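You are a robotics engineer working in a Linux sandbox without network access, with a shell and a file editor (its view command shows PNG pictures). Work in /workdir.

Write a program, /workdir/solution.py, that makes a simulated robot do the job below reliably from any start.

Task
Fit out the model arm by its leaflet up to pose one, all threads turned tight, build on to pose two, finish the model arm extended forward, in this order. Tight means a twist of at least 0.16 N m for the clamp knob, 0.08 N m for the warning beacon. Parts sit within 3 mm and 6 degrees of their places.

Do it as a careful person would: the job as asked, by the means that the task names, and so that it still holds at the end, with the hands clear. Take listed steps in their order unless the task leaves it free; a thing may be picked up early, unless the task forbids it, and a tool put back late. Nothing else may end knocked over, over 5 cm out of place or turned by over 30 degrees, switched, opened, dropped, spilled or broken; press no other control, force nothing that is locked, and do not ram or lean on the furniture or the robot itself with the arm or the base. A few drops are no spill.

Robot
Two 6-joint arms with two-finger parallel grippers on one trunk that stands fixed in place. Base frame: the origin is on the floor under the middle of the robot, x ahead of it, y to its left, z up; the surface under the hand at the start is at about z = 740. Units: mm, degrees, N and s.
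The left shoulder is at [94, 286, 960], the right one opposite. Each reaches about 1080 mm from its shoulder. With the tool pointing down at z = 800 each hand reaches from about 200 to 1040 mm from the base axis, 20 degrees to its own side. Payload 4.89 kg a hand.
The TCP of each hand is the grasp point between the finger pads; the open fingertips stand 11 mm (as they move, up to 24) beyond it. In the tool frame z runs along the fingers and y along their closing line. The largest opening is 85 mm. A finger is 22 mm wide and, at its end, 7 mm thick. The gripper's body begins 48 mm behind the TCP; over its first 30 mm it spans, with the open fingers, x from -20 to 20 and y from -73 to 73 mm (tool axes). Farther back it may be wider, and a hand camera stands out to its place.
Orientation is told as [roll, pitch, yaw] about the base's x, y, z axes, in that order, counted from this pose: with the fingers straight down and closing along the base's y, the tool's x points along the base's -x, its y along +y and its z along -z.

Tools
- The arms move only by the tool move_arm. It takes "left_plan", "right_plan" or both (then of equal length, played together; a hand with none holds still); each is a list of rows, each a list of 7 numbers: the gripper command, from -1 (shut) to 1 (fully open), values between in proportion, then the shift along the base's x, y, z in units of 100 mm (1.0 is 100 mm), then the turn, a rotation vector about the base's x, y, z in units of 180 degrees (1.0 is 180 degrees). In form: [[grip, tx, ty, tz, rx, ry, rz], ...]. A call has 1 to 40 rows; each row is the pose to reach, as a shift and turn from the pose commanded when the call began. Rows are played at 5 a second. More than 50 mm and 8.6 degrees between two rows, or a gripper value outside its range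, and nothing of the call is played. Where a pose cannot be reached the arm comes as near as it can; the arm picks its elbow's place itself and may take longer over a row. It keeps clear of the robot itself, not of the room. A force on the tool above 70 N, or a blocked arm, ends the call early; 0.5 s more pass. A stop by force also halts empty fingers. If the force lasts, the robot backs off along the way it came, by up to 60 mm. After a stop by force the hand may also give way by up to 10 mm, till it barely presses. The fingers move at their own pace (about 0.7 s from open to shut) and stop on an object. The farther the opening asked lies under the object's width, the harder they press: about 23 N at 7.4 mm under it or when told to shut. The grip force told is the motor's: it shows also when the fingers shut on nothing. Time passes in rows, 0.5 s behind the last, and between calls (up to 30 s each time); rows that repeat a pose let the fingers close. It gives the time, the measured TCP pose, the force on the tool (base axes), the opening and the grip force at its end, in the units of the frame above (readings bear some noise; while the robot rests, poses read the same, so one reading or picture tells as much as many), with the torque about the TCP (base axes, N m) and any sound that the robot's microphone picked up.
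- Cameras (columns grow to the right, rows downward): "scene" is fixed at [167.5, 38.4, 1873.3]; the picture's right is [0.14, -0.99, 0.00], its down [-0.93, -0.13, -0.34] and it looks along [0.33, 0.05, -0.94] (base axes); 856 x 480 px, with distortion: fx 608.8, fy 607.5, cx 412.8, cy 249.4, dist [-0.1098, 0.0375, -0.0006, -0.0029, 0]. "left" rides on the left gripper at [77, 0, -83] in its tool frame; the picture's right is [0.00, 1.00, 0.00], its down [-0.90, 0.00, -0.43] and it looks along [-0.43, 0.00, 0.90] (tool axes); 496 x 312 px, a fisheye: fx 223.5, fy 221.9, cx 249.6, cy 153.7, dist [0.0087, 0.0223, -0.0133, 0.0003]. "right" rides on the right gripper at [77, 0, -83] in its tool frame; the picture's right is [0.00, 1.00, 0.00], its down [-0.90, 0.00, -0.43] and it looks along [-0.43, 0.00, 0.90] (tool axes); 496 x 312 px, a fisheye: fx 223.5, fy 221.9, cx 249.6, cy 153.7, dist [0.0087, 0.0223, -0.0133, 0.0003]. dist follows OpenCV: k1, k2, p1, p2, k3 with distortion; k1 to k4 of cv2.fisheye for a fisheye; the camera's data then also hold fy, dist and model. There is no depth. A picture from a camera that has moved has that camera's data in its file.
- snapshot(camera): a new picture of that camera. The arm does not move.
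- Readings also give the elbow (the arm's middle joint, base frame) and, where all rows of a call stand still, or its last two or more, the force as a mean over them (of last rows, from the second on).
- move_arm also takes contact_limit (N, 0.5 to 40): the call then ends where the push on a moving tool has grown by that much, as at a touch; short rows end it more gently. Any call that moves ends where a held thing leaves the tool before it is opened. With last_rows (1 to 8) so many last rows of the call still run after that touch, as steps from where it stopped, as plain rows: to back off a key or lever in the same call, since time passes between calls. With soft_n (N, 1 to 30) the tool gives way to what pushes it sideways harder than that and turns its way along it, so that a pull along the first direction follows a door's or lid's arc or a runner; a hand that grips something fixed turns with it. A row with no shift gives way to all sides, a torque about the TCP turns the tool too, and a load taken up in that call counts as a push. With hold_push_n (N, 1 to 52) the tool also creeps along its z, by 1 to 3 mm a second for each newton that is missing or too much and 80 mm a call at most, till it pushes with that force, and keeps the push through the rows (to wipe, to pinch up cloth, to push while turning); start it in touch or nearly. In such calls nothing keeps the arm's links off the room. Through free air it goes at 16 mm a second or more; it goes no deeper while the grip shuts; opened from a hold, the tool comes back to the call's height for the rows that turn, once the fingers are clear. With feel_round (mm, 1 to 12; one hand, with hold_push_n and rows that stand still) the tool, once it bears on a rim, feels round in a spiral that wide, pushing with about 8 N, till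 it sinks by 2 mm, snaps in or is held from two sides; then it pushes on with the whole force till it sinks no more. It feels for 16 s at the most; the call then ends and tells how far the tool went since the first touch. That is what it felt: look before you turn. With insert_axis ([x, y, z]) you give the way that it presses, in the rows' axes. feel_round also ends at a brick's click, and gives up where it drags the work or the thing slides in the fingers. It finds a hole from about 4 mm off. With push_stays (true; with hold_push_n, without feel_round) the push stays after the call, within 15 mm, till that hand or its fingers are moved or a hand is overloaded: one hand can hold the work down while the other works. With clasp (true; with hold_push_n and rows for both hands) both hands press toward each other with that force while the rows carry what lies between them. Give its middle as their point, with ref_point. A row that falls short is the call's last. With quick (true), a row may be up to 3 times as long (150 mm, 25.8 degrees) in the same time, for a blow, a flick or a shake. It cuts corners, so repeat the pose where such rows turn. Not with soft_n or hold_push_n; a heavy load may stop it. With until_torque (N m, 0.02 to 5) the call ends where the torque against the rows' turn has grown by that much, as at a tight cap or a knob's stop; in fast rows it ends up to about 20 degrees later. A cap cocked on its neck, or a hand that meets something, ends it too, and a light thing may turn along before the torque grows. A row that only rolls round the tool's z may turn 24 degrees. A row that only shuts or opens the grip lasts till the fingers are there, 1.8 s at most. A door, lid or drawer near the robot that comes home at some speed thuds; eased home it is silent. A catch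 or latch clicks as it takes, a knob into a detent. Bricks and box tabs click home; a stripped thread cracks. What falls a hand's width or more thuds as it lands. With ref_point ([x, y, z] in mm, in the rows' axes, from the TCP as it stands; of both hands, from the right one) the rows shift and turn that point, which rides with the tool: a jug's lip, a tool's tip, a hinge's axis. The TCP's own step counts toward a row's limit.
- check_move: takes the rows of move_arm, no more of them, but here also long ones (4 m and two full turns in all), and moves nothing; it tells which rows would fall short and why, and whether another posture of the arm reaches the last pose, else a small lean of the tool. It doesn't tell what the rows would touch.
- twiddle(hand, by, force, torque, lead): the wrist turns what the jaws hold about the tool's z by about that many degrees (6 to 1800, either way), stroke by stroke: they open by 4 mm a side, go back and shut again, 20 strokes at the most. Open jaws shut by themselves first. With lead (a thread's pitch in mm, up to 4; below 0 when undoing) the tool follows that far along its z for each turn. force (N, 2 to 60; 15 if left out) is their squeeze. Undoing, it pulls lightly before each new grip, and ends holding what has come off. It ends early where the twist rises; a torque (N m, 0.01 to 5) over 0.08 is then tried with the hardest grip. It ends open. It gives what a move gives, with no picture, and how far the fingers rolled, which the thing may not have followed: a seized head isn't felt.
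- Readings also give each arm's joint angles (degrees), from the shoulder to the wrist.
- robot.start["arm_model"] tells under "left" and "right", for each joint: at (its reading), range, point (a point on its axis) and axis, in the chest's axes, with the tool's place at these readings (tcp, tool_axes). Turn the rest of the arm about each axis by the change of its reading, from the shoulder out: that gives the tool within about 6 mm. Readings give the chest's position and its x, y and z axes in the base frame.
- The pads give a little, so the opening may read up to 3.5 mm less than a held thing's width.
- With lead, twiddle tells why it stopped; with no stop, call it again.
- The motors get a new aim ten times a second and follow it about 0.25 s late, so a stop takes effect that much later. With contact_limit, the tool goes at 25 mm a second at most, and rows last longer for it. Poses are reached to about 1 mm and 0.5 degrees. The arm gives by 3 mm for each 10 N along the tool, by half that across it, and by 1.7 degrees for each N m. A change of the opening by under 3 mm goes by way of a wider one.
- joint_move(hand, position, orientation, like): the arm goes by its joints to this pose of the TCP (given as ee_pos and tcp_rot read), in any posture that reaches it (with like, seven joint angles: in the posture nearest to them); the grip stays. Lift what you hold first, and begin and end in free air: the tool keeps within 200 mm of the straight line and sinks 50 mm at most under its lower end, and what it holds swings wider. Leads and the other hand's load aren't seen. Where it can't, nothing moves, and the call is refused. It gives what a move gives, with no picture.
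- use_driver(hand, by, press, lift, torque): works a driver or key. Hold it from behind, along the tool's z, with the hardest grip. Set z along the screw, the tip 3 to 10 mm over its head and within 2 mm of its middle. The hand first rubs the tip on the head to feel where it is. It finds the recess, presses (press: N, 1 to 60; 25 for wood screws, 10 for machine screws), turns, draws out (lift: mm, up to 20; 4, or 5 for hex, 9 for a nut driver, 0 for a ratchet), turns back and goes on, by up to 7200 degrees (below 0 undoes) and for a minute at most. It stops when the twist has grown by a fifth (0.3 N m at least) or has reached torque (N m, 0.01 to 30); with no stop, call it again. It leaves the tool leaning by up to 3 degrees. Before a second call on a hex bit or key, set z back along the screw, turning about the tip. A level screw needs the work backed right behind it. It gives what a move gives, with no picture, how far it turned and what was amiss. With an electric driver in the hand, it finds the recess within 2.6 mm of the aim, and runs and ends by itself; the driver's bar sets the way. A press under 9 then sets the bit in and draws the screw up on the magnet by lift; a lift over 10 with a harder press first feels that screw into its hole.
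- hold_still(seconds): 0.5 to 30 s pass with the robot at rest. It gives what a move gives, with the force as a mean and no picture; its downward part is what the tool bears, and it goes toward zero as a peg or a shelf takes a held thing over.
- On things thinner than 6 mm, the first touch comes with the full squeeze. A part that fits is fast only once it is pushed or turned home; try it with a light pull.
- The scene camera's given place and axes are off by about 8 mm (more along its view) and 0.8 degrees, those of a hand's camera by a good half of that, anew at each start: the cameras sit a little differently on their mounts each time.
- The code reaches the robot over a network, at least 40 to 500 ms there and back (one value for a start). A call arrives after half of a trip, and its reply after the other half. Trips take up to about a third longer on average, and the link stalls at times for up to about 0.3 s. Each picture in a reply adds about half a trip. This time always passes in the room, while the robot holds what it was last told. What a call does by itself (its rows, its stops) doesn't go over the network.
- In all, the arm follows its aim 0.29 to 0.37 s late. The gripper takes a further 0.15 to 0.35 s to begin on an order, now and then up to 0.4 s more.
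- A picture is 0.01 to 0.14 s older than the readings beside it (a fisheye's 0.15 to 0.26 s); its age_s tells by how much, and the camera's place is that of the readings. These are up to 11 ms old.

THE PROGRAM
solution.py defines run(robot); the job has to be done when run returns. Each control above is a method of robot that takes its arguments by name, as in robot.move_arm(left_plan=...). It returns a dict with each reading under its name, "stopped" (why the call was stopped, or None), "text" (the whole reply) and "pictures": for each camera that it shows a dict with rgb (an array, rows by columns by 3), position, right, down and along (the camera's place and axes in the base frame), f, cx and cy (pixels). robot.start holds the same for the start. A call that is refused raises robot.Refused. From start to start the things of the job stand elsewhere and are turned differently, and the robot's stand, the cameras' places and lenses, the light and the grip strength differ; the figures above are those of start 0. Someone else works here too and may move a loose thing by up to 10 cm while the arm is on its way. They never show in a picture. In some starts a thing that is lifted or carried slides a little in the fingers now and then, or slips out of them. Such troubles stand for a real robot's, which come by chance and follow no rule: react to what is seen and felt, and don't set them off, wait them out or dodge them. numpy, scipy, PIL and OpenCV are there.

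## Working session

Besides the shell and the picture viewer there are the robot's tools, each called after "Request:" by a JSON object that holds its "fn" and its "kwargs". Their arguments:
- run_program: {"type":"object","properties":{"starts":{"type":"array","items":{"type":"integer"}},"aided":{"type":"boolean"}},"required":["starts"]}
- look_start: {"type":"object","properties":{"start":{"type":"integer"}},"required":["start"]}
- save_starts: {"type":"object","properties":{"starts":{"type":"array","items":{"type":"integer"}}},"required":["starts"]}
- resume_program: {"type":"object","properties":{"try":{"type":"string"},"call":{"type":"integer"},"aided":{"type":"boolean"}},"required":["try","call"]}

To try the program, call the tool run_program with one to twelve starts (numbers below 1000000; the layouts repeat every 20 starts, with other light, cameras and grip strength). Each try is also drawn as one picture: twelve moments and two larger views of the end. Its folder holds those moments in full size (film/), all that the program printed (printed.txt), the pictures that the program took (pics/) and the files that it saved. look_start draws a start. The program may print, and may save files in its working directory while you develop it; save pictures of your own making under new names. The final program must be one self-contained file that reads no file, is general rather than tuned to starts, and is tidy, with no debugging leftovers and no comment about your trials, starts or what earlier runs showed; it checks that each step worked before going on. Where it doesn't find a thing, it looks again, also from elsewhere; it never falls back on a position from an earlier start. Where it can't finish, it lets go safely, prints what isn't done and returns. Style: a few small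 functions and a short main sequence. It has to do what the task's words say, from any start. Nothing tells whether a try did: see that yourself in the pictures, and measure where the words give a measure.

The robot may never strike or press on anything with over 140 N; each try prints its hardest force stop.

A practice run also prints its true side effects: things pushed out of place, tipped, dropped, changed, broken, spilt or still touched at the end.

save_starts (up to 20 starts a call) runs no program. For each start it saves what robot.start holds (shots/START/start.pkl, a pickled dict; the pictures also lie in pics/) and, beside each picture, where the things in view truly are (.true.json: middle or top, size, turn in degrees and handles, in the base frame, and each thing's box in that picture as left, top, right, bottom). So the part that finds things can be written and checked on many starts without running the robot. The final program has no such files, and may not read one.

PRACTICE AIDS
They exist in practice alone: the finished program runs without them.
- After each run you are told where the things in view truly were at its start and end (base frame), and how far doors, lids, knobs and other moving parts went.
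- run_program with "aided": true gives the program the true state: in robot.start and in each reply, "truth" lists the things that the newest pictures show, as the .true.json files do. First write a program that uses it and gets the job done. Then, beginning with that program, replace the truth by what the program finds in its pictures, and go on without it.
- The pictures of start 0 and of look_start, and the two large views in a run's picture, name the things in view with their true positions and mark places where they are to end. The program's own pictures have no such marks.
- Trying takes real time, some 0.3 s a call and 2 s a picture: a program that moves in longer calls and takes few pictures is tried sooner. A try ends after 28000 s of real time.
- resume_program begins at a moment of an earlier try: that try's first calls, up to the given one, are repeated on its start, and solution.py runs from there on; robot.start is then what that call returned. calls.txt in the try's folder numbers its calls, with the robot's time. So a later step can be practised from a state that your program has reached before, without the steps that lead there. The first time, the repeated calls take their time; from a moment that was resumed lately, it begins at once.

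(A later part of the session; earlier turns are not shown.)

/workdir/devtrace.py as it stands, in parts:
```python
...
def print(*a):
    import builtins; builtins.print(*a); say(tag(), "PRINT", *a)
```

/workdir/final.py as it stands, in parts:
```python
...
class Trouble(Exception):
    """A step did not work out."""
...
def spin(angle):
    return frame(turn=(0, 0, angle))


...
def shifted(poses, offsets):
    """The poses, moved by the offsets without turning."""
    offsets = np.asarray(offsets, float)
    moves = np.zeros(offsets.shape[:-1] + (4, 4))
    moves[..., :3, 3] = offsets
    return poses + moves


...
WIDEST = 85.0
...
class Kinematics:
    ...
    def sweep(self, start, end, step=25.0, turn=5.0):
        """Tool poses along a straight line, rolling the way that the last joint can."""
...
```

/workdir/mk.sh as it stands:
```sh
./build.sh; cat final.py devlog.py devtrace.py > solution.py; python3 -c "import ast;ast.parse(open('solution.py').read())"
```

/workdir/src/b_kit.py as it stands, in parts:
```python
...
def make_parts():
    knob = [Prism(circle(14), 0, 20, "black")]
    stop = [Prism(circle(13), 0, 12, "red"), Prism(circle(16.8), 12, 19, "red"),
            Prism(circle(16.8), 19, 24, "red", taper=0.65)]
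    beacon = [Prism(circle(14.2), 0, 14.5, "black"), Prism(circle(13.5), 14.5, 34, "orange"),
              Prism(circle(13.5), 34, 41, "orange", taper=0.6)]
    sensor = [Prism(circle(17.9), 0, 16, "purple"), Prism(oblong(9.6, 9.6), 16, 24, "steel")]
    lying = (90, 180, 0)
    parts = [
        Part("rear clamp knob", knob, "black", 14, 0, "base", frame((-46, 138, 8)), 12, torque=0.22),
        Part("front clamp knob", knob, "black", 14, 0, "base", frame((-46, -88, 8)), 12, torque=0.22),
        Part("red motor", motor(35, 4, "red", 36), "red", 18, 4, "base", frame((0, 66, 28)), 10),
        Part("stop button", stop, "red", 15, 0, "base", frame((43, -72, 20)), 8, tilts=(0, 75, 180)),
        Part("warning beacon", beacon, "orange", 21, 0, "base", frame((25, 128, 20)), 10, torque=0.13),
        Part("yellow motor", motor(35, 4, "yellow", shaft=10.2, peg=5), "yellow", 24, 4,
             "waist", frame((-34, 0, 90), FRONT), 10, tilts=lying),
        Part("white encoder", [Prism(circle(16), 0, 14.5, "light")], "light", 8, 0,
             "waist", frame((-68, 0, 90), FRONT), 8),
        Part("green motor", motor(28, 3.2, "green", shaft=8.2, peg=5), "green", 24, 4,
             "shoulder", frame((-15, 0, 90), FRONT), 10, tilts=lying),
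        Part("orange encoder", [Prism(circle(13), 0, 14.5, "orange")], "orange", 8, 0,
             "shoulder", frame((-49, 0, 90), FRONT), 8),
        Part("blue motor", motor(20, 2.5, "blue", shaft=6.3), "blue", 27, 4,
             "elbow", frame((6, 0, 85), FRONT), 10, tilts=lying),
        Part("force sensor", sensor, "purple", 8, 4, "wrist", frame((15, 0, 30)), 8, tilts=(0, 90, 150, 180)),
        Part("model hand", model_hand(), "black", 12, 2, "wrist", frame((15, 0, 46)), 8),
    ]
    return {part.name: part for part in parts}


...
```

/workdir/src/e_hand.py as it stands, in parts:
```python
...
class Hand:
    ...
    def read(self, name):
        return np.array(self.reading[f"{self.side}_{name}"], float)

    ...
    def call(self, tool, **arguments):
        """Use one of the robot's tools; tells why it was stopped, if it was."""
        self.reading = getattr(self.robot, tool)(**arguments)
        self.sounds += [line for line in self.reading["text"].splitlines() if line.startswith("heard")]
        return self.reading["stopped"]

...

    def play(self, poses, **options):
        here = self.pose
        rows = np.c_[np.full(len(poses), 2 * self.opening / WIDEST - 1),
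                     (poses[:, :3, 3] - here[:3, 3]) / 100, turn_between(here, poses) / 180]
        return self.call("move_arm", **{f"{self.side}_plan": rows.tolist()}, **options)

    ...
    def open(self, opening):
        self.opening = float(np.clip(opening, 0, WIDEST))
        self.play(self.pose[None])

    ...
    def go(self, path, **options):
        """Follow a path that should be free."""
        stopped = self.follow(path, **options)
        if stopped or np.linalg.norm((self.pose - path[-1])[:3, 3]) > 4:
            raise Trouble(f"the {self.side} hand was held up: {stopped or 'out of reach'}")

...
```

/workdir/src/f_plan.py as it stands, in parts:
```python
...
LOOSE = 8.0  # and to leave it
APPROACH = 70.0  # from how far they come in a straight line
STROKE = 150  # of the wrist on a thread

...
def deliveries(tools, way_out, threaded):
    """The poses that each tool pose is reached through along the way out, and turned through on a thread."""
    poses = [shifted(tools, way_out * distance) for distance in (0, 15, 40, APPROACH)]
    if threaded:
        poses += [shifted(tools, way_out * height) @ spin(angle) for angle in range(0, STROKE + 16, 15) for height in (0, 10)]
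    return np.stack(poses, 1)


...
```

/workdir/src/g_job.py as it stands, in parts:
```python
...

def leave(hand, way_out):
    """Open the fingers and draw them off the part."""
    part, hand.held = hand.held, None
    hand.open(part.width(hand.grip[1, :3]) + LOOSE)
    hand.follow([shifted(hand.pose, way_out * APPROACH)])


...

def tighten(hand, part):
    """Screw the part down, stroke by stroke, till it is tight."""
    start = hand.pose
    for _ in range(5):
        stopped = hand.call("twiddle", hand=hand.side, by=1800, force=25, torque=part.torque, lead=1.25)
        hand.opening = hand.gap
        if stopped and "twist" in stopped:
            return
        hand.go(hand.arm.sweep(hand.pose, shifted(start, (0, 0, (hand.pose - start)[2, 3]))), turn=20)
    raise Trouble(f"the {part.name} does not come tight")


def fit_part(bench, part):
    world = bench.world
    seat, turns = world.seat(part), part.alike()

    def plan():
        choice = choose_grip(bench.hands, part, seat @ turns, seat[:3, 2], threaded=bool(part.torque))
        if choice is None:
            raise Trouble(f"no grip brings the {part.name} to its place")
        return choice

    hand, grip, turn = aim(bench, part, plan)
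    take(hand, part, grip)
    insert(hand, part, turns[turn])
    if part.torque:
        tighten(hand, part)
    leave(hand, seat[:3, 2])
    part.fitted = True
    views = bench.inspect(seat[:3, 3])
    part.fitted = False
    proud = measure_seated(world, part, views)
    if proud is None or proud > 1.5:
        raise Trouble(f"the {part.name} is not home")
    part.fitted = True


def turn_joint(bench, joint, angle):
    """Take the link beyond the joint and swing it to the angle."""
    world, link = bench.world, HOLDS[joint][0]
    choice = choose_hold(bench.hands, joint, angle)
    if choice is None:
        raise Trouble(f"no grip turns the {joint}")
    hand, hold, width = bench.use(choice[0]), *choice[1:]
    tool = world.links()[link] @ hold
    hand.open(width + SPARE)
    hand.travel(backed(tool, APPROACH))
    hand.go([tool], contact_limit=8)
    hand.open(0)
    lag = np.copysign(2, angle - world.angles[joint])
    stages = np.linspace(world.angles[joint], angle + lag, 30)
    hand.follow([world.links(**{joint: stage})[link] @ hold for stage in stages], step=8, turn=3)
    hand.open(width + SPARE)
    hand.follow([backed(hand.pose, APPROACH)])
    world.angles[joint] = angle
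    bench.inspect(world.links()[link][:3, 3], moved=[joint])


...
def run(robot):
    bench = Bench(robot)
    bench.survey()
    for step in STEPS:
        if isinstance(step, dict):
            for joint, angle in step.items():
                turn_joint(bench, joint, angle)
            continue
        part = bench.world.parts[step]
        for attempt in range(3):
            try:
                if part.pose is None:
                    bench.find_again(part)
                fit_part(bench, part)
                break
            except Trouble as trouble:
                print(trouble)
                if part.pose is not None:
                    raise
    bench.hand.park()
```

View /workdir/runs/015_start0/film/10_369s.png

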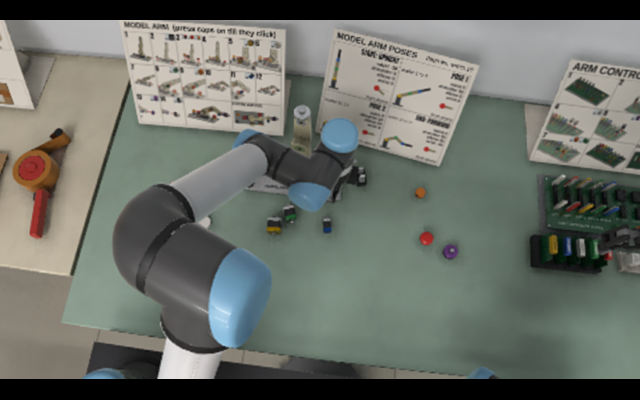

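```bash
cd /workdir && for r in runs/0*; do ls $r | tr '\n' ' '; echo; done | head -14; grep -il twiddle runs/*/out.txt runs/*/printed.txt runs/*/calls.txt; grep -h -i -B1 "rolled" runs/00*/out.txt runs/00*/printed.txt runs/01[0-3]*/out.txt 2>/dev/null | cut -c1-240 | head -50
```

```text
pics 
L_-100_-140.pkl L_-100_0.pkl L_-100_140.pkl L_-10_-140.pkl L_-10_0.pkl L_-10_140.pkl L_80_-140.pkl L_80_0.pkl L_80_140.pkl L_all.pkl P_all.pkl calls.txt film film.png pics printed.txt solution.py 
base1.pkl base2.pkl beacon.pkl blue.pkl calls.txt el.pkl film film.png green.pkl hand.pkl knob.pkl orange.pkl pics printed.txt red.pkl sensor.pkl sh.pkl solution.py stop.pkl top.pkl white.pkl wr.pkl yellow.pkl 
calls.txt film film.png log.pkl pics printed.txt solution.py 
calls.txt film film.png log.pkl out.txt pics printed.txt solution.py 
calls.txt film film.png log.pkl out.txt pics printed.txt solution.py 
calls.txt film film.png log.pkl out.txt pics printed.txt solution.py 
calls.txt film film.png log.pkl out.txt pics printed.txt solution.py 
calls.txt film film.png log.pkl out.txt pics printed.txt solution.py 
calls.txt film film.png log.pkl out.txt pics printed.txt solution.py 
calls.txt film film.png log.pkl out.txt pics printed.txt solution.py 
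calls.txt film film.png log.z out.txt pics printed.txt solution.py 
calls.txt film film.png out.txt pics printed.txt solution.py 
calls.txt film film.png log.z out.txt pics printed.txt solution.py 
runs/006_start0/out.txt
runs/007_start0/out.txt
runs/008_start0/out.txt
runs/009_start0/out.txt
runs/010_start0/out.txt
runs/015_start0/out.txt
runs/006_start0/calls.txt
runs/007_start0/calls.txt
runs/008_start0/calls.txt
runs/009_start0/calls.txt
runs/010_start0/calls.txt
runs/011_start0/calls.txt
runs/012_start0/calls.txt
runs/015_start0/calls.txt
   truth clamp knob [427.0, 117.0, 750.0] -92.0 0 None
99.3 twiddle [624.1 267.9 777.9] [  -0.2   -0.3 -150.4] F [-0.1  0.3 -0.6] T [-0.01 -0.02 -0.01] gap 41.7 0.0 fingers rolled: 1050.0 strokes: 7
--
173.0 twiddle [624.4 268.4 775.7] [   0.7    0.2 -149.6] F [-0.1 -0.2  0. ] T [-0.02  0.01 -0.03] gap 41.7 0.0 fingers rolled: 1050.0 strokes: 7
--
   truth clamp knob [427.0, 117.0, 750.0] -92.0 0 None
194.2 twiddle [624.8 268.  775.6] [-0.5  0.4 -0.9] F [-0.6 -0.8 -0.4] T [-0.01 -0.02  0.04] gap 41.7 0.1 fingers rolled: 38.0 strokes: 2 stopped: the twist at the wrist rose to the torque asked for
--
   truth clamp knob [427.0, 117.0, 750.0] -92.0 0 None
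{'stopped': 'the twist at the wrist rose to the torque asked for', 'time_s': 194.2, 'fingers rolled': 38.0, 'strokes': 2, 'pictures': {}}
--
   truth warning beacon [652.0, 470.0, 760.0] -162.0 0 None
260.3 twiddle [695.7 258.7 795. ] [ 0.1 -0.2 -0.3] F [-0.7  0.1  1.1] T [ 0.   -0.02 -0.01] gap 0.0 18.0 fingers rolled: 0.0 strokes: 0 stopped: the jaws are shut, and hold nothing
--
   truth warning beacon [581.0, 459.0, 760.0] -155.0 0 None
261.2 twiddle [693.9 254.4 795.1] [0.1 0.  0.2] F [0.2 0.  0. ] T [0.   0.03 0.03] gap 0.0 18.0 fingers rolled: 0.0 strokes: 0 stopped: the jaws are shut, and hold nothing
--
   truth warning beacon [695.0, 258.0, 785.0] -157.0 0 None
351.9 twiddle [693.6 257.6 794.3] [   0.     0.6 -120. ] F [ 0.  -0.5  0.3] T [ 0.01 -0.02 -0.03] gap 43.7 0.1 fingers rolled: 120.0 strokes: 2
   truth warning beacon [695.0, 258.0, 785.0] 82.0 0 None
364.2 twiddle [694.6 257.2 794.9] [   0.1   -0.1 -119.8] F [ 0.7  0.9 -0.4] T [0.01 0.02 0.01] gap 42.4 0.0 fingers rolled: 120.0 strokes: 2
376.2 twiddle [694.6 257.1 794.6] [   0.    -0.2 -120.2] F [-0.2 -0.5 -0.2] T [ 0.03  0.04 -0.02] gap 43.9 0.1 fingers rolled: 120.0 strokes: 2
388.3 twiddle [694.7 257.4 794.6] [  -0.1    0.  -119.9] F [-0.6 -0.5  0.2] T [-0.01 -0.04  0.  ] gap 44.0 0.0 fingers rolled: 120.0 strokes: 2
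400.2 twiddle [694.8 257.3 794.8] [   0.    -0.1 -120.2] F [-0.2  0.2 -0.4] T [ 0.   -0.01  0.  ] gap 44.0 0.0 fingers rolled: 120.0 strokes: 2
   truth warning beacon [695.0, 258.0, 785.0] 54.0 0 None
412.6 twiddle [694.6 257.3 794.8] [  -0.1   -0.3 -119.9] F [ 0.4 -0.3  0. ] T [-0.03  0.04 -0.01] gap 42.4 0.1 fingers rolled: 120.0 strokes: 2
424.6 twiddle [694.6 257.3 794.6] [   0.     0.1 -120. ] F [ 0.1 -0.4 -1. ] T [0.02 0.06 0.  ] gap 44.1 0.0 fingers rolled: 120.0 strokes: 2
436.7 twiddle [695.  257.8 794.9] [   0.1   -0.1 -120. ] F [ 0.9  0.6 -0.9] T [ 0.   -0.02  0.02] gap 44.2 0.0 fingers rolled: 120.0 strokes: 2
448.7 twiddle [695.  257.8 794.9] [   0.1   -0.1 -119.9] F [0.8 0.4 0.4] T [ 0.05  0.01 -0.02] gap 44.0 0.0 fingers rolled: 120.0 strokes: 2
   truth warning beacon [695.0, 258.0, 784.0] 23.0 0 None
460.8 twiddle [695.1 257.9 794.9] [   0.2   -0.1 -120.2] F [-0.4  0.   0.1] T [-0.01 -0.03  0.  ] gap 42.2 0.1 fingers rolled: 120.0 strokes: 2
473.0 twiddle [695.1 257.9 794.9] [   0.    -0.1 -119.8] F [-0.3  0.7 -0.2] T [ 0.   -0.03  0.  ] gap 42.5 0.1 fingers rolled: 120.0 strokes: 2
484.9 twiddle [695.  257.9 794.9] [   0.     0.1 -120.1] F [-0.5  0.3 -0.6] T [ 0.03  0.01 -0.01] gap 42.6 0.1 fingers rolled: 120.0 strokes: 2
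497.1 twiddle [695.1 257.9 794.9] [   0.     0.1 -120.2] F [ 0.6 -0.3 -0.1] T [-0.01  0.02  0.01] gap 44.1 0.1 fingers rolled: 120.0 strokes: 2
   truth warning beacon [695.0, 258.0, 784.0] 5.0 0 None
509.6 twiddle [695.  257.9 794.9] [   0.1    0.1 -119.9] F [ 0.6 -0.5  0.4] T [0.01 0.01 0.  ] gap 43.8 0.0 fingers rolled: 120.0 strokes: 2
521.9 twiddle [695.  258.  794.9] [   0.3    0.1 -120.2] F [ 0.1 -0.4 -0.5] T [-0.01  0.01  0.03] gap 42.3 0.1 fingers rolled: 120.0 strokes: 2
534.2 twiddle [695.1 258.1 794.9] [   0.1   -0.3 -119.9] F [-0.7  0.1  0.7] T [-0.01  0.01  0.  ] gap 44.1 0.0 fingers rolled: 120.0 strokes: 2
546.2 twiddle [695.1 258.  794.9] [   0.1    0.  -119.7] F [0.7 0.4 0.1] T [ 0.02 -0.01 -0.02] gap 44.1 0.1 fingers rolled: 120.0 strokes: 2
   truth warning beacon [695.0, 258.0, 784.0] -34.0 0 None
558.3 twiddle [695.1 258.  794.9] [   0.1    0.  -119.9] F [-0.4 -0.6  0.3] T [-0.01  0.01 -0.02] gap 42.7 0.0 fingers rolled: 120.0 strokes: 2
570.2 twiddle [694.9 257.7 795.1] [   0.1   -0.2 -120.5] F [-1.1  1.  -0.1] T [0.   0.   0.02] gap 43.9 0.1 fingers rolled: 120.0 strokes: 2
582.5 twiddle [694.9 257.5 795.1] [  -0.2    0.1 -119.9] F [0.5 0.2 0. ] T [0.   0.01 0.  ] gap 43.8 0.1 fingers rolled: 120.0 strokes: 2
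594.8 twiddle [694.8 257.5 795.1] [   0.3    0.2 -119.6] F [ 0.  -0.3 -0.5] T [0.   0.02 0.  ] gap 44.0 0.0 fingers rolled: 120.0 strokes: 2
   truth warning beacon [695.0, 258.0, 784.0] -67.0 0 None
607.1 twiddle [694.9 257.6 795.3] [   0.    -0.1 -120.1] F [ 0.4  0.4 -1.4] T [-0.02 -0.04 -0.03] gap 42.7 0.1 fingers rolled: 120.0 strokes: 2
619.2 twiddle [694.9 257.6 795.4] [  -0.1    0.3 -120. ] F [-0.2  0.2  0.3] T [0.   0.   0.04] gap 42.8 0.0 fingers rolled: 120.0 strokes: 2
631.2 twiddle [695.  257.7 795.4] [  -0.1    0.  -119.9] F [ 0.9 -0.2  0.1] T [ 0.01  0.   -0.01] gap 44.1 0.1 fingers rolled: 120.0 strokes: 2
643.4 twiddle [694.8 258.3 795.4] [   0.     0.2 -120.1] F [0.  0.4 0.5] T [ 0.01 -0.01  0.01] gap 44.0 0.1 fingers rolled: 120.0 strokes: 2
--
```

```bash
cd /workdir && for r in 007 008 009 010; do echo == $r; grep -E "twiddle|truth warning" runs/${r}_start0/out.txt | cut -c1-200 | tail -12; done; grep -n -B3 -A12 twiddle runs/010_start0/solution.py | tail -50
```

```text
== 007
173.0 twiddle [624.4 268.4 775.7] [   0.7    0.2 -149.6] F [-0.1 -0.2  0. ] T [-0.02  0.01 -0.03] gap 41.7 0.0 fingers rolled: 1050.0 strokes: 7
194.2 twiddle [624.8 268.  775.6] [-0.5  0.4 -0.9] F [-0.6 -0.8 -0.4] T [-0.01 -0.02  0.04] gap 41.7 0.1 fingers rolled: 38.0 strokes: 2 stopped: the twist at the wrist rose to the torque asked for
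   truth warning beacon [652.0, 470.0, 760.0] -162.0 0 None
   truth warning beacon [652.0, 470.0, 760.0] -162.0 0 None
260.3 twiddle [695.7 258.7 795. ] [ 0.1 -0.2 -0.3] F [-0.7  0.1  1.1] T [ 0.   -0.02 -0.01] gap 0.0 18.0 fingers rolled: 0.0 strokes: 0 stopped: the jaws are shut, and hold nothing
   truth warning beacon [652.0, 470.0, 760.0] -162.0 0 None
   truth warning beacon [652.0, 470.0, 760.0] -162.0 0 None
== 008
   truth warning beacon [581.0, 459.0, 760.0] -155.0 0 None
   truth warning beacon [581.0, 459.0, 760.0] -155.0 0 None
261.2 twiddle [693.9 254.4 795.1] [0.1 0.  0.2] F [0.2 0.  0. ] T [0.   0.03 0.03] gap 0.0 18.0 fingers rolled: 0.0 strokes: 0 stopped: the jaws are shut, and hold nothing
   truth warning beacon [581.0, 459.0, 760.0] -155.0 0 None
   truth warning beacon [581.0, 459.0, 760.0] -155.0 0 None
== 009
   truth warning beacon [695.0, 258.0, 784.0] -34.0 0 None
558.3 twiddle [695.1 258.  794.9] [   0.1    0.  -119.9] F [-0.4 -0.6  0.3] T [-0.01  0.01 -0.02] gap 42.7 0.0 fingers rolled: 120.0 strokes: 2
570.2 twiddle [694.9 257.7 795.1] [   0.1   -0.2 -120.5] F [-1.1  1.  -0.1] T [0.   0.   0.02] gap 43.9 0.1 fingers rolled: 120.0 strokes: 2
582.5 twiddle [694.9 257.5 795.1] [  -0.2    0.1 -119.9] F [0.5 0.2 0. ] T [0.   0.01 0.  ] gap 43.8 0.1 fingers rolled: 120.0 strokes: 2
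594.8 twiddle [694.8 257.5 795.1] [   0.3    0.2 -119.6] F [ 0.  -0.3 -0.5] T [0.   0.02 0.  ] gap 44.0 0.0 fingers rolled: 120.0 strokes: 2
   truth warning beacon [695.0, 258.0, 784.0] -67.0 0 None
607.1 twiddle [694.9 257.6 795.3] [   0.    -0.1 -120.1] F [ 0.4  0.4 -1.4] T [-0.02 -0.04 -0.03] gap 42.7 0.1 fingers rolled: 120.0 strokes: 2
619.2 twiddle [694.9 257.6 795.4] [  -0.1    0.3 -120. ] F [-0.2  0.2  0.3] T [0.   0.   0.04] gap 42.8 0.0 fingers rolled: 120.0 strokes: 2
631.2 twiddle [695.  257.7 795.4] [  -0.1    0.  -119.9] F [ 0.9 -0.2  0.1] T [ 0.01  0.   -0.01] gap 44.1 0.1 fingers rolled: 120.0 strokes: 2
643.4 twiddle [694.8 258.3 795.4] [   0.     0.2 -120.1] F [0.  0.4 0.5] T [ 0.01 -0.01  0.01] gap 44.0 0.1 fingers rolled: 120.0 strokes: 2
   truth warning beacon [695.0, 258.0, 784.0] -94.0 0 None
   truth warning beacon [695.0, 258.0, 784.0] 19.0 0 None
== 010
770.6 twiddle [695.  258.2 790.5] [ -0.4   0.4 -79.8] F [-0.1  0.8 -0.5] T [ 0.01 -0.02  0.01] gap 43.8 0.2 stops so far: 1, the hardest at 70 N fingers rolled: 814.0 strokes: 7 stopped: the twist at 
   truth warning beacon [695.0, 258.0, 781.0] -153.0 0 None
69-    l=H(robot,'left',55); e=EB['left']; r=H(robot,'right',50)
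70-    l.go([560,260,920],rpy()); l.go(B+[25,128.5,150]); l.go(B+e+[25,128.5,54],fine=1)
71-    for i in range(4):
72:        l.call('twiddle',by=1800,force=25,torque=0.12,lead=1.25); l.gap=45; l.truth('beacon')
73-        if H.last['stopped']: break
74-        l.go(l.pose()[0],rpy())
75-    l.by([0,0,100]); l.go([500,350,950],rpy())
76-    d,R,yaw=pick(l,'white',lambda y:rpy(0,40,0),lambda R:corner(R,7.5),52)
77-    Q=rot(0,-90,0); S=B+[-70-7.5,0,90]+e+Q@d
78-    l.go([480,130,900],rpy()); l.go(S+[-50,0,0],Q@R); l.snap('e1'); l.go(S+[-12,0,0],fine=1,tag='over'); insert(l,'white',[1,0,0])
79-    l.grip(52); l.by([-50,0,60]); l.snap('e3'); l.truth('white','turret')
80-    R=rpy(0,-55,0); P=B+[-5,0,160]+e
81-    l.go(P-R[:,2]*90,R,gap=75); l.go(P-R[:,2]*12,tag='at'); l.grip(0)
82-    turn(l,B+[0,0,90],[60,0,0],3,'model arm'); l.grip(75); l.by(-l.pose()[1][:,2]*90); l.truth('model arm'); l.snap('s1')
83-    l.go([480,147,950],rpy())
84-    d,R,yaw=pick(l,'green m',lambda y:rpy(0,-25,y+90),lambda R:-R[:,2]*12,48)
```

```bash
cd /workdir && ls -l --time-style=full-iso runs/015_start0 solution.py runs/013_start0 | cut -c24-; ls -l --time-style=full-iso runs/015_start0/pics | sed -n '2p;$p' | cut -c24-; nproc
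```

```text
t 70235 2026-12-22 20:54:16.542058495 +0000 solution.py



t    1773 1970-01-01 00:00:00.000000000 +0000 calls.txt
t    4096 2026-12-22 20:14:11.856300481 +0000 film
t 1447303 1970-01-01 00:00:00.000000000 +0000 film.png
t 6843809 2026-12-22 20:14:05.380300208 +0000 log.z
t    1491 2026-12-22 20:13:58.892299934 +0000 out.txt
t    4096 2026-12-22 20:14:03.447516117 +0000 pics
t       6 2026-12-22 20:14:05.388300208 +0000 printed.txt
t   27218 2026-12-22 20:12:59.587074220 +0000 solution.py



t    2274 1970-01-01 00:00:00.000000000 +0000 calls.txt
t    4096 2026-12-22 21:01:09.704419333 +0000 film
t 1498694 1970-01-01 00:00:00.000000000 +0000 film.png
t 8195203 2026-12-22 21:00:53.016418629 +0000 log.z
t    4519 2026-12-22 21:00:52.825396429 +0000 out.txt
t    4096 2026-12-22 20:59:35.979481925 +0000 pics
t     248 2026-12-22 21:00:52.825396429 +0000 printed.txt
t   70235 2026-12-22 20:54:53.558335042 +0000 solution.py
t    270 1970-01-01 00:00:00.000000000 +0000 000_left.json
t 189041 1970-01-01 00:00:00.000000000 +0000 122_left.png
2
```

```bash
cd /workdir && python3 - <<'E'
import re
def sub(f,a,b):
    s=open(f).read(); assert a in s,(f,a); open(f,'w').write(s.replace(a,b))
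sub('src/f_plan.py','STROKE = 150  # of the wrist on a thread','STROKE = 115  # of the wrist on a thread\nPITCH = 1.25')
sub('src/f_plan.py','for angle in range(0, STROKE + 16, 15) for height in (0, 10)]','for angle in range(0, STROKE + 6, 15) for height in (0, 8)]')
sub('src/e_hand.py','''    def play(self, poses, **options):
        here = self.pose
        rows = np.c_[np.full(len(poses), 2 * self.opening / WIDEST - 1),
''','''    def play(self, poses, openings=None, **options):
        here = self.pose
        rows = np.c_[2 * np.broadcast_to(self.opening if openings is None else openings, len(poses)) / WIDEST - 1,
''')
s=open('src/g_job.py').read()
a=s.index('def tighten'); b=s.index('def fit_part')
s=s[:a]+'''def tighten(hand, part):
    """Run the part down its thread in a grip so light that it slips at the end, then twist it tight."""
    seat, width = hand.world.seat(part), hand.gap
    top = hand.pose
    run_down = part.depth - LEAD_IN
    hand.opening = width + LOOSE
    angles = np.linspace(0, STROKE, 6)
    for sunk in np.arange(0, run_down, PITCH * STROKE / 360):
        start = shifted(top, (0, 0, -sunk))
        hand.play(np.array([start @ spin(angle) for angle in (0, *angles, *angles[::-1])]),
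                  [hand.opening if sunk else width - 2] + [width - 2] * 6 + [hand.opening] * 6)
    for _ in range(int(run_down / PITCH * 360 / STROKE) + 5):
        stopped = hand.call("twiddle", hand=hand.side, by=STROKE, force=25, torque=part.torque, lead=PITCH)
        if stopped and "twist" in stopped:
            return
        if stopped:
            break
        hand.go(hand.arm.sweep(hand.pose, start), turn=20)
    raise Trouble(f"the {part.name} does not come tight")


'''+s[b:]
s=s.replace('''def leave(hand, way_out):''','''LEAD_IN = 4.5  # how far a threaded part slides on before its thread takes


def leave(hand, way_out):''')
s=s.replace('''                print(trouble)
                if part.pose is not None:
                    raise
''','''                print(trouble)
                if part.pose is not None:
                    if bench.hand.held:
                        leave(bench.hand, bench.world.seat(part)[:3, 2])
                    part.fitted = True
                    break
''')
s=s.replace('''                turn_joint(bench, joint, angle)
            continue''','''                try:
                    turn_joint(bench, joint, angle)
                except Trouble as trouble:
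                    print(trouble)
            continue''')
open('src/g_job.py','w').write(s)
E
sed -i 's/frame((25, 128, 20)), 10, torque=0.13/frame((25, 128, 20)), 8.5, torque=0.13/' src/b_kit.py
sh mk.sh
```

```text
(no output)
```

Request:
{"fn": "run_program", "kwargs": {"starts": [0,1,2,3], "aided": true}}

```text
start 0: the program ran to its end; ended at 128 s after 79 calls; force stops 0; side effects: model clamp is still touched; picture: runs/016_start0/film.png
truly, at the start (base frame, mm): clamp knob middle [367.0, 312.0, 750.0], turned 34.0 degrees; clamp knob middle [427.0, 117.0, 750.0], turned -92.0 degrees; warning beacon middle [581.0, 459.0, 760.0], turned -155.0 degrees; stop button middle [525.0, -212.0, 752.0], turned -175.0 degrees; red motor middle [626.0, 390.0, 758.0], turned 49.0 degrees; yellow motor middle [543.0, 257.0, 757.0], turned -82.0 degrees; white encoder middle [499.0, 365.0, 747.0], turned -73.0 degrees; green motor middle [549.0, 147.0, 754.0], turned -68.0 degrees; orange encoder middle [653.0, -192.0, 747.0], turned -68.0 degrees; blue motor middle [534.0, 48.0, 750.0], turned -78.0 degrees; force sensor middle [498.0, -277.0, 752.0], turned 81.0 degrees; model hand middle [676.0, -28.0, 763.0], turned -165.0 degrees; model arm wrist middle [688.0, 119.0, 1022.0], turned to -0.0 degrees (shut -100.0, open 100.0); model arm elbow middle [683.0, 122.0, 957.0], turned to 0.0 degrees (shut -30.0, open 135.0); model arm shoulder middle [666.0, 132.0, 871.0], turned to 0.0 degrees (shut -30.0, open 90.0); arm leaflet middle [870.0, 409.0, 873.0], turned -89.0 degrees
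truly, at the end (base frame, mm): clamp knob middle [624.0, 268.0, 764.0], turned -47.0 degrees; clamp knob middle [427.0, 117.0, 750.0], turned -92.0 degrees; warning beacon middle [581.0, 459.0, 760.0], turned -155.0 degrees; stop button middle [525.0, -212.0, 752.0], turned -175.0 degrees; red motor middle [626.0, 390.0, 758.0], turned 49.0 degrees; yellow motor middle [543.0, 257.0, 757.0], turned -82.0 degrees; white encoder middle [499.0, 365.0, 747.0], turned -73.0 degrees; green motor middle [549.0, 147.0, 754.0], turned -68.0 degrees; orange encoder middle [653.0, -192.0, 747.0], turned -68.0 degrees; blue motor middle [534.0, 48.0, 750.0], turned -78.0 degrees; force sensor middle [498.0, -277.0, 752.0], turned 81.0 degrees; model hand middle [676.0, -28.0, 763.0], turned -165.0 degrees; model arm turret middle [659.0, 136.0, 808.0], turned to -0.0 degrees (shut -30.0, open 30.0); model arm shoulder middle [666.0, 132.0, 871.0], turned to 0.0 degrees (shut -30.0, open 90.0); model arm elbow middle [683.0, 122.0, 957.0], turned to 0.0 degrees (shut -30.0, open 135.0); arm leaflet middle [870.0, 409.0, 873.0], turned -89.0 degrees
truly, parts that move: model arm wrist turns from -100 (shut) to 100 (open) degrees: -0 at the start, -0 to -0 on the way, -0 at the end; model arm elbow turns from -30 (shut) to 135 (open) degrees: 0 at the start, 0 to 0 on the way, 0 at the end; model arm shoulder turns from -30 (shut) to 90 (open) degrees: 0 at the start, 0 to 0 on the way, 0 at the end; model arm turret turns from -30 (shut) to 30 (open) degrees: -0 at the start, -0 to -0 on the way, -0 at the end
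CRASH     return self._answer()
           ~~~~~~~~~~~~^^
Refused: row 1 steps farther than a row can; nothing moved

start 1: the program ran to its end; ended at 19 s after 11 calls; force stops 0; side effects: none; picture: runs/016_start1/film.png
truly, at the start (base frame, mm): clamp knob middle [564.0, 433.0, 750.0], turned -67.0 degrees; clamp knob middle [823.0, 289.0, 750.0], turned -83.0 degrees; warning beacon middle [672.0, 350.0, 760.0], turned -97.0 degrees; stop button middle [527.0, 137.0, 752.0], turned -163.0 degrees; red motor middle [773.0, -71.0, 758.0], turned -177.0 degrees; yellow motor middle [630.0, 123.0, 757.0], turned -91.0 degrees; white encoder middle [774.0, -236.0, 747.0], turned 132.0 degrees; green motor middle [619.0, 182.0, 754.0], turned -104.0 degrees; orange encoder middle [674.0, 46.0, 747.0], turned 55.0 degrees; blue motor middle [605.0, -39.0, 750.0], turned -90.0 degrees; force sensor middle [706.0, -163.0, 752.0], turned 161.0 degrees; model hand middle [630.0, -152.0, 763.0], turned -115.0 degrees; model arm wrist middle [788.0, 69.0, 1022.0], turned to -0.0 degrees (shut -100.0, open 100.0); model arm elbow middle [783.0, 72.0, 957.0], turned to 0.0 degrees (shut -30.0, open 135.0); pose card middle [940.0, -157.0, 873.0], turned -92.0 degrees; model arm shoulder middle [766.0, 82.0, 871.0], turned to 0.0 degrees (shut -30.0, open 90.0)
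truly, at the end (base frame, mm): clamp knob middle [564.0, 433.0, 750.0], turned -67.0 degrees; clamp knob middle [823.0, 289.0, 750.0], turned -83.0 degrees; warning beacon middle [672.0, 350.0, 760.0], turned -97.0 degrees; stop button middle [527.0, 137.0, 752.0], turned -163.0 degrees; red motor middle [773.0, -71.0, 758.0], turned -177.0 degrees; yellow motor middle [630.0, 123.0, 757.0], turned -91.0 degrees; white encoder middle [774.0, -236.0, 747.0], turned 132.0 degrees; green motor middle [619.0, 182.0, 754.0], turned -104.0 degrees; orange encoder middle [674.0, 46.0, 747.0], turned 55.0 degrees; blue motor middle [605.0, -39.0, 750.0], turned -90.0 degrees; force sensor middle [706.0, -163.0, 752.0], turned 161.0 degrees; model hand middle [630.0, -152.0, 763.0], turned -115.0 degrees; model arm wrist middle [788.0, 69.0, 1022.0], turned to -0.0 degrees (shut -100.0, open 100.0); model arm elbow middle [783.0, 72.0, 957.0], turned to 0.0 degrees (shut -30.0, open 135.0); model arm shoulder middle [766.0, 82.0, 871.0], turned to 0.0 degrees (shut -30.0, open 90.0); model arm turret middle [759.0, 86.0, 808.0], turned to -0.0 degrees (shut -30.0, open 30.0)
truly, parts that move: model arm wrist turns from -100 (shut) to 100 (open) degrees: -0 at the start, -0 to -0 on the way, -0 at the end; model arm elbow turns from -30 (shut) to 135 (open) degrees: 0 at the start, 0 to 0 on the way, 0 at the end; model arm shoulder turns from -30 (shut) to 90 (open) degrees: 0 at the start, 0 to 0 on the way, 0 at the end; model arm turret turns from -30 (shut) to 30 (open) degrees: -0 at the start, -0 to -0 on the way, -0 at the end
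CRASH     ~~~~~~~^^^^^^
  File "solution.py", line 968, in go
    raise Trouble(f"the {self.side} hand was held up: {stopped or 'out of reach'}")
<run_path>.Trouble: the left hand was held up: out of reach

start 2: the program ran to its end; ended at 5 s after 3 calls; force stops 0; side effects: none; picture: runs/016_start2/film.png
truly, at the start (base frame, mm): clamp knob middle [746.0, 186.0, 750.0], turned 77.0 degrees; clamp knob middle [496.0, 229.0, 750.0], turned 89.0 degrees; warning beacon middle [599.0, 131.0, 760.0], turned 31.0 degrees; stop button middle [591.0, -359.0, 752.0], turned 4.0 degrees; red motor middle [695.0, 281.0, 758.0], turned 71.0 degrees; yellow motor middle [579.0, 57.0, 757.0], turned -115.0 degrees; white encoder middle [716.0, -258.0, 747.0], turned 165.0 degrees; green motor middle [527.0, -15.0, 754.0], turned -66.0 degrees; orange encoder middle [446.0, -235.0, 747.0], turned -16.0 degrees; blue motor middle [583.0, -128.0, 750.0], turned -121.0 degrees; force sensor middle [681.0, -345.0, 752.0], turned 105.0 degrees; model hand middle [511.0, -214.0, 763.0], turned -61.0 degrees; model arm wrist middle [738.0, -31.0, 1022.0], turned to -0.0 degrees (shut -100.0, open 100.0); model arm elbow middle [733.0, -28.0, 957.0], turned to 0.0 degrees (shut -30.0, open 135.0); model arm shoulder middle [716.0, -18.0, 871.0], turned to 0.0 degrees (shut -30.0, open 90.0); model arm turret middle [709.0, -14.0, 808.0], turned to -0.0 degrees (shut -30.0, open 30.0)
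truly, at the end (base frame, mm): clamp knob middle [746.0, 186.0, 750.0], turned 77.0 degrees; clamp knob middle [496.0, 229.0, 750.0], turned 89.0 degrees; warning beacon middle [599.0, 131.0, 760.0], turned 31.0 degrees; stop button middle [591.0, -359.0, 752.0], turned 4.0 degrees; red motor middle [695.0, 281.0, 758.0], turned 71.0 degrees; yellow motor middle [579.0, 57.0, 757.0], turned -115.0 degrees; white encoder middle [716.0, -258.0, 747.0], turned 165.0 degrees; green motor middle [527.0, -15.0, 754.0], turned -66.0 degrees; orange encoder middle [446.0, -235.0, 747.0], turned -16.0 degrees; blue motor middle [583.0, -128.0, 750.0], turned -121.0 degrees; force sensor middle [681.0, -345.0, 752.0], turned 105.0 degrees; model hand middle [511.0, -214.0, 763.0], turned -61.0 degrees; model arm wrist middle [738.0, -31.0, 1022.0], turned to -0.0 degrees (shut -100.0, open 100.0); model arm elbow middle [733.0, -28.0, 957.0], turned to 0.0 degrees (shut -30.0, open 135.0); model arm shoulder middle [716.0, -18.0, 871.0], turned to 0.0 degrees (shut -30.0, open 90.0); yellow circuit card middle [575.0, -667.0, 787.0], turned -90.0 degrees
truly, parts that move: model arm wrist turns from -100 (shut) to 100 (open) degrees: -0 at the start, -0 to -0 on the way, -0 at the end; model arm elbow turns from -30 (shut) to 135 (open) degrees: 0 at the start, 0 to 0 on the way, 0 at the end; model arm shoulder turns from -30 (shut) to 90 (open) degrees: 0 at the start, 0 to 0 on the way, 0 at the end; model arm turret turns from -30 (shut) to 30 (open) degrees: -0 at the start, -0 to -0 on the way, -0 at the end
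CRASH    ~~~~~~~^^^^^^
  File "solution.py", line 968, in go
    raise Trouble(f"the {self.side} hand was held up: {stopped or 'out of reach'}")
<run_path>.Trouble: the right hand was held up: out of reach

start 3: the program ran to its end; ended at 1202 s after 663 calls; force stops 0; side effects: none; picture: runs/016_start3/film.png
truly, at the start (base frame, mm): clamp knob middle [571.0, 288.0, 750.0], turned 74.0 degrees; clamp knob middle [506.0, 383.0, 750.0], turned 138.0 degrees; warning beacon middle [538.0, 221.0, 760.0], turned 69.0 degrees; stop button middle [634.0, -350.0, 752.0], turned 85.0 degrees; red motor middle [703.0, -58.0, 758.0], turned -145.0 degrees; yellow motor middle [549.0, 144.0, 757.0], turned -78.0 degrees; white encoder middle [704.0, -115.0, 747.0], turned 88.0 degrees; green motor middle [520.0, 47.0, 754.0], turned -86.0 degrees; orange encoder middle [718.0, -174.0, 747.0], turned -78.0 degrees; blue motor middle [516.0, -61.0, 750.0], turned -58.0 degrees; force sensor middle [503.0, -155.0, 752.0], turned 33.0 degrees; model hand middle [610.0, -112.0, 763.0], turned 83.0 degrees; model arm wrist middle [688.0, 70.0, 1022.0], turned to -0.0 degrees (shut -100.0, open 100.0); model arm elbow middle [683.0, 73.0, 957.0], turned to 0.0 degrees (shut -30.0, open 135.0); model arm shoulder middle [666.0, 83.0, 871.0], turned to 0.0 degrees (shut -30.0, open 90.0); model arm turret middle [659.0, 87.0, 808.0], turned to -0.0 degrees (shut -30.0, open 30.0)
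truly, at the end (base frame, mm): clamp knob middle [624.0, -8.0, 758.0], turned -159.0 degrees; clamp knob middle [624.0, 218.0, 758.0], turned 137.0 degrees; warning beacon middle [695.0, 208.0, 781.0], turned 42.0 degrees; stop button middle [713.0, 8.0, 772.0], turned 85.0 degrees; red motor middle [677.0, 136.0, 793.0], turned 93.0 degrees; yellow motor middle [620.0, 80.0, 830.0], turned -90.0 degrees; white encoder middle [594.0, 80.0, 830.0], turned 90.0 degrees; green motor middle [639.0, 0.0, 871.0], turned -90.0 degrees; orange encoder middle [613.0, 0.0, 871.0], turned 90.0 degrees; blue motor middle [664.0, -62.0, 812.0], turned -90.0 degrees; force sensor middle [698.0, -89.0, 752.0], turned -121.0 degrees; model hand middle [676.0, -128.0, 753.0], turned -6.0 degrees; yellow circuit card middle [525.0, -566.0, 787.0], turned -90.0 degrees; blue circuit card middle [525.0, -602.0, 787.0], turned -90.0 degrees; white circuit card middle [525.0, -637.0, 787.0], turned -90.0 degrees; green circuit card middle [525.0, -674.0, 787.0], turned -90.0 degrees
truly, parts that move: model arm wrist turns from -100 (shut) to 100 (open) degrees: -0 at the start, -33.1 to 0.2 on the way, -33.1 at the end; model arm elbow turns from -30 (shut) to 135 (open) degrees: 0 at the start, -0.1 to 70.4 on the way, 70.4 at the end; model arm shoulder turns from -30 (shut) to 90 (open) degrees: 0 at the start, 0 to 63.1 on the way, 63.1 at the end; model arm turret turns from -30 (shut) to 30 (open) degrees: -0 at the start, -0 to 30 on the way, 30 at the end
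the red motor does not go on
the right hand finds no place to look from
the yellow motor is not where it was
the force sensor is not where it was
the force sensor is not where it was
the force sensor is not home
the model hand is not home
```

```bash
cd /workdir; for r in $(ls -d runs/* | tail -4); do ls -l --time-style=full-iso $r/solution.py $r/out.txt | cut -c24-; done
```

```text
t  2770 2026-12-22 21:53:01.732550593 +0000 runs/016_start0/out.txt
t 71128 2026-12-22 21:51:40.002803769 +0000 runs/016_start0/solution.py
t  1003 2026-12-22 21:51:51.208547618 +0000 runs/016_start1/out.txt
t 71128 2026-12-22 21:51:41.493795365 +0000 runs/016_start1/solution.py
t  1019 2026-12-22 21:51:44.204547323 +0000 runs/016_start2/out.txt
t 71128 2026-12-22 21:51:40.180369006 +0000 runs/016_start2/solution.py
t 16768 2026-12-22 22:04:32.938353545 +0000 runs/016_start3/out.txt
t 71128 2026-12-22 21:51:40.789202741 +0000 runs/016_start3/solution.py
```

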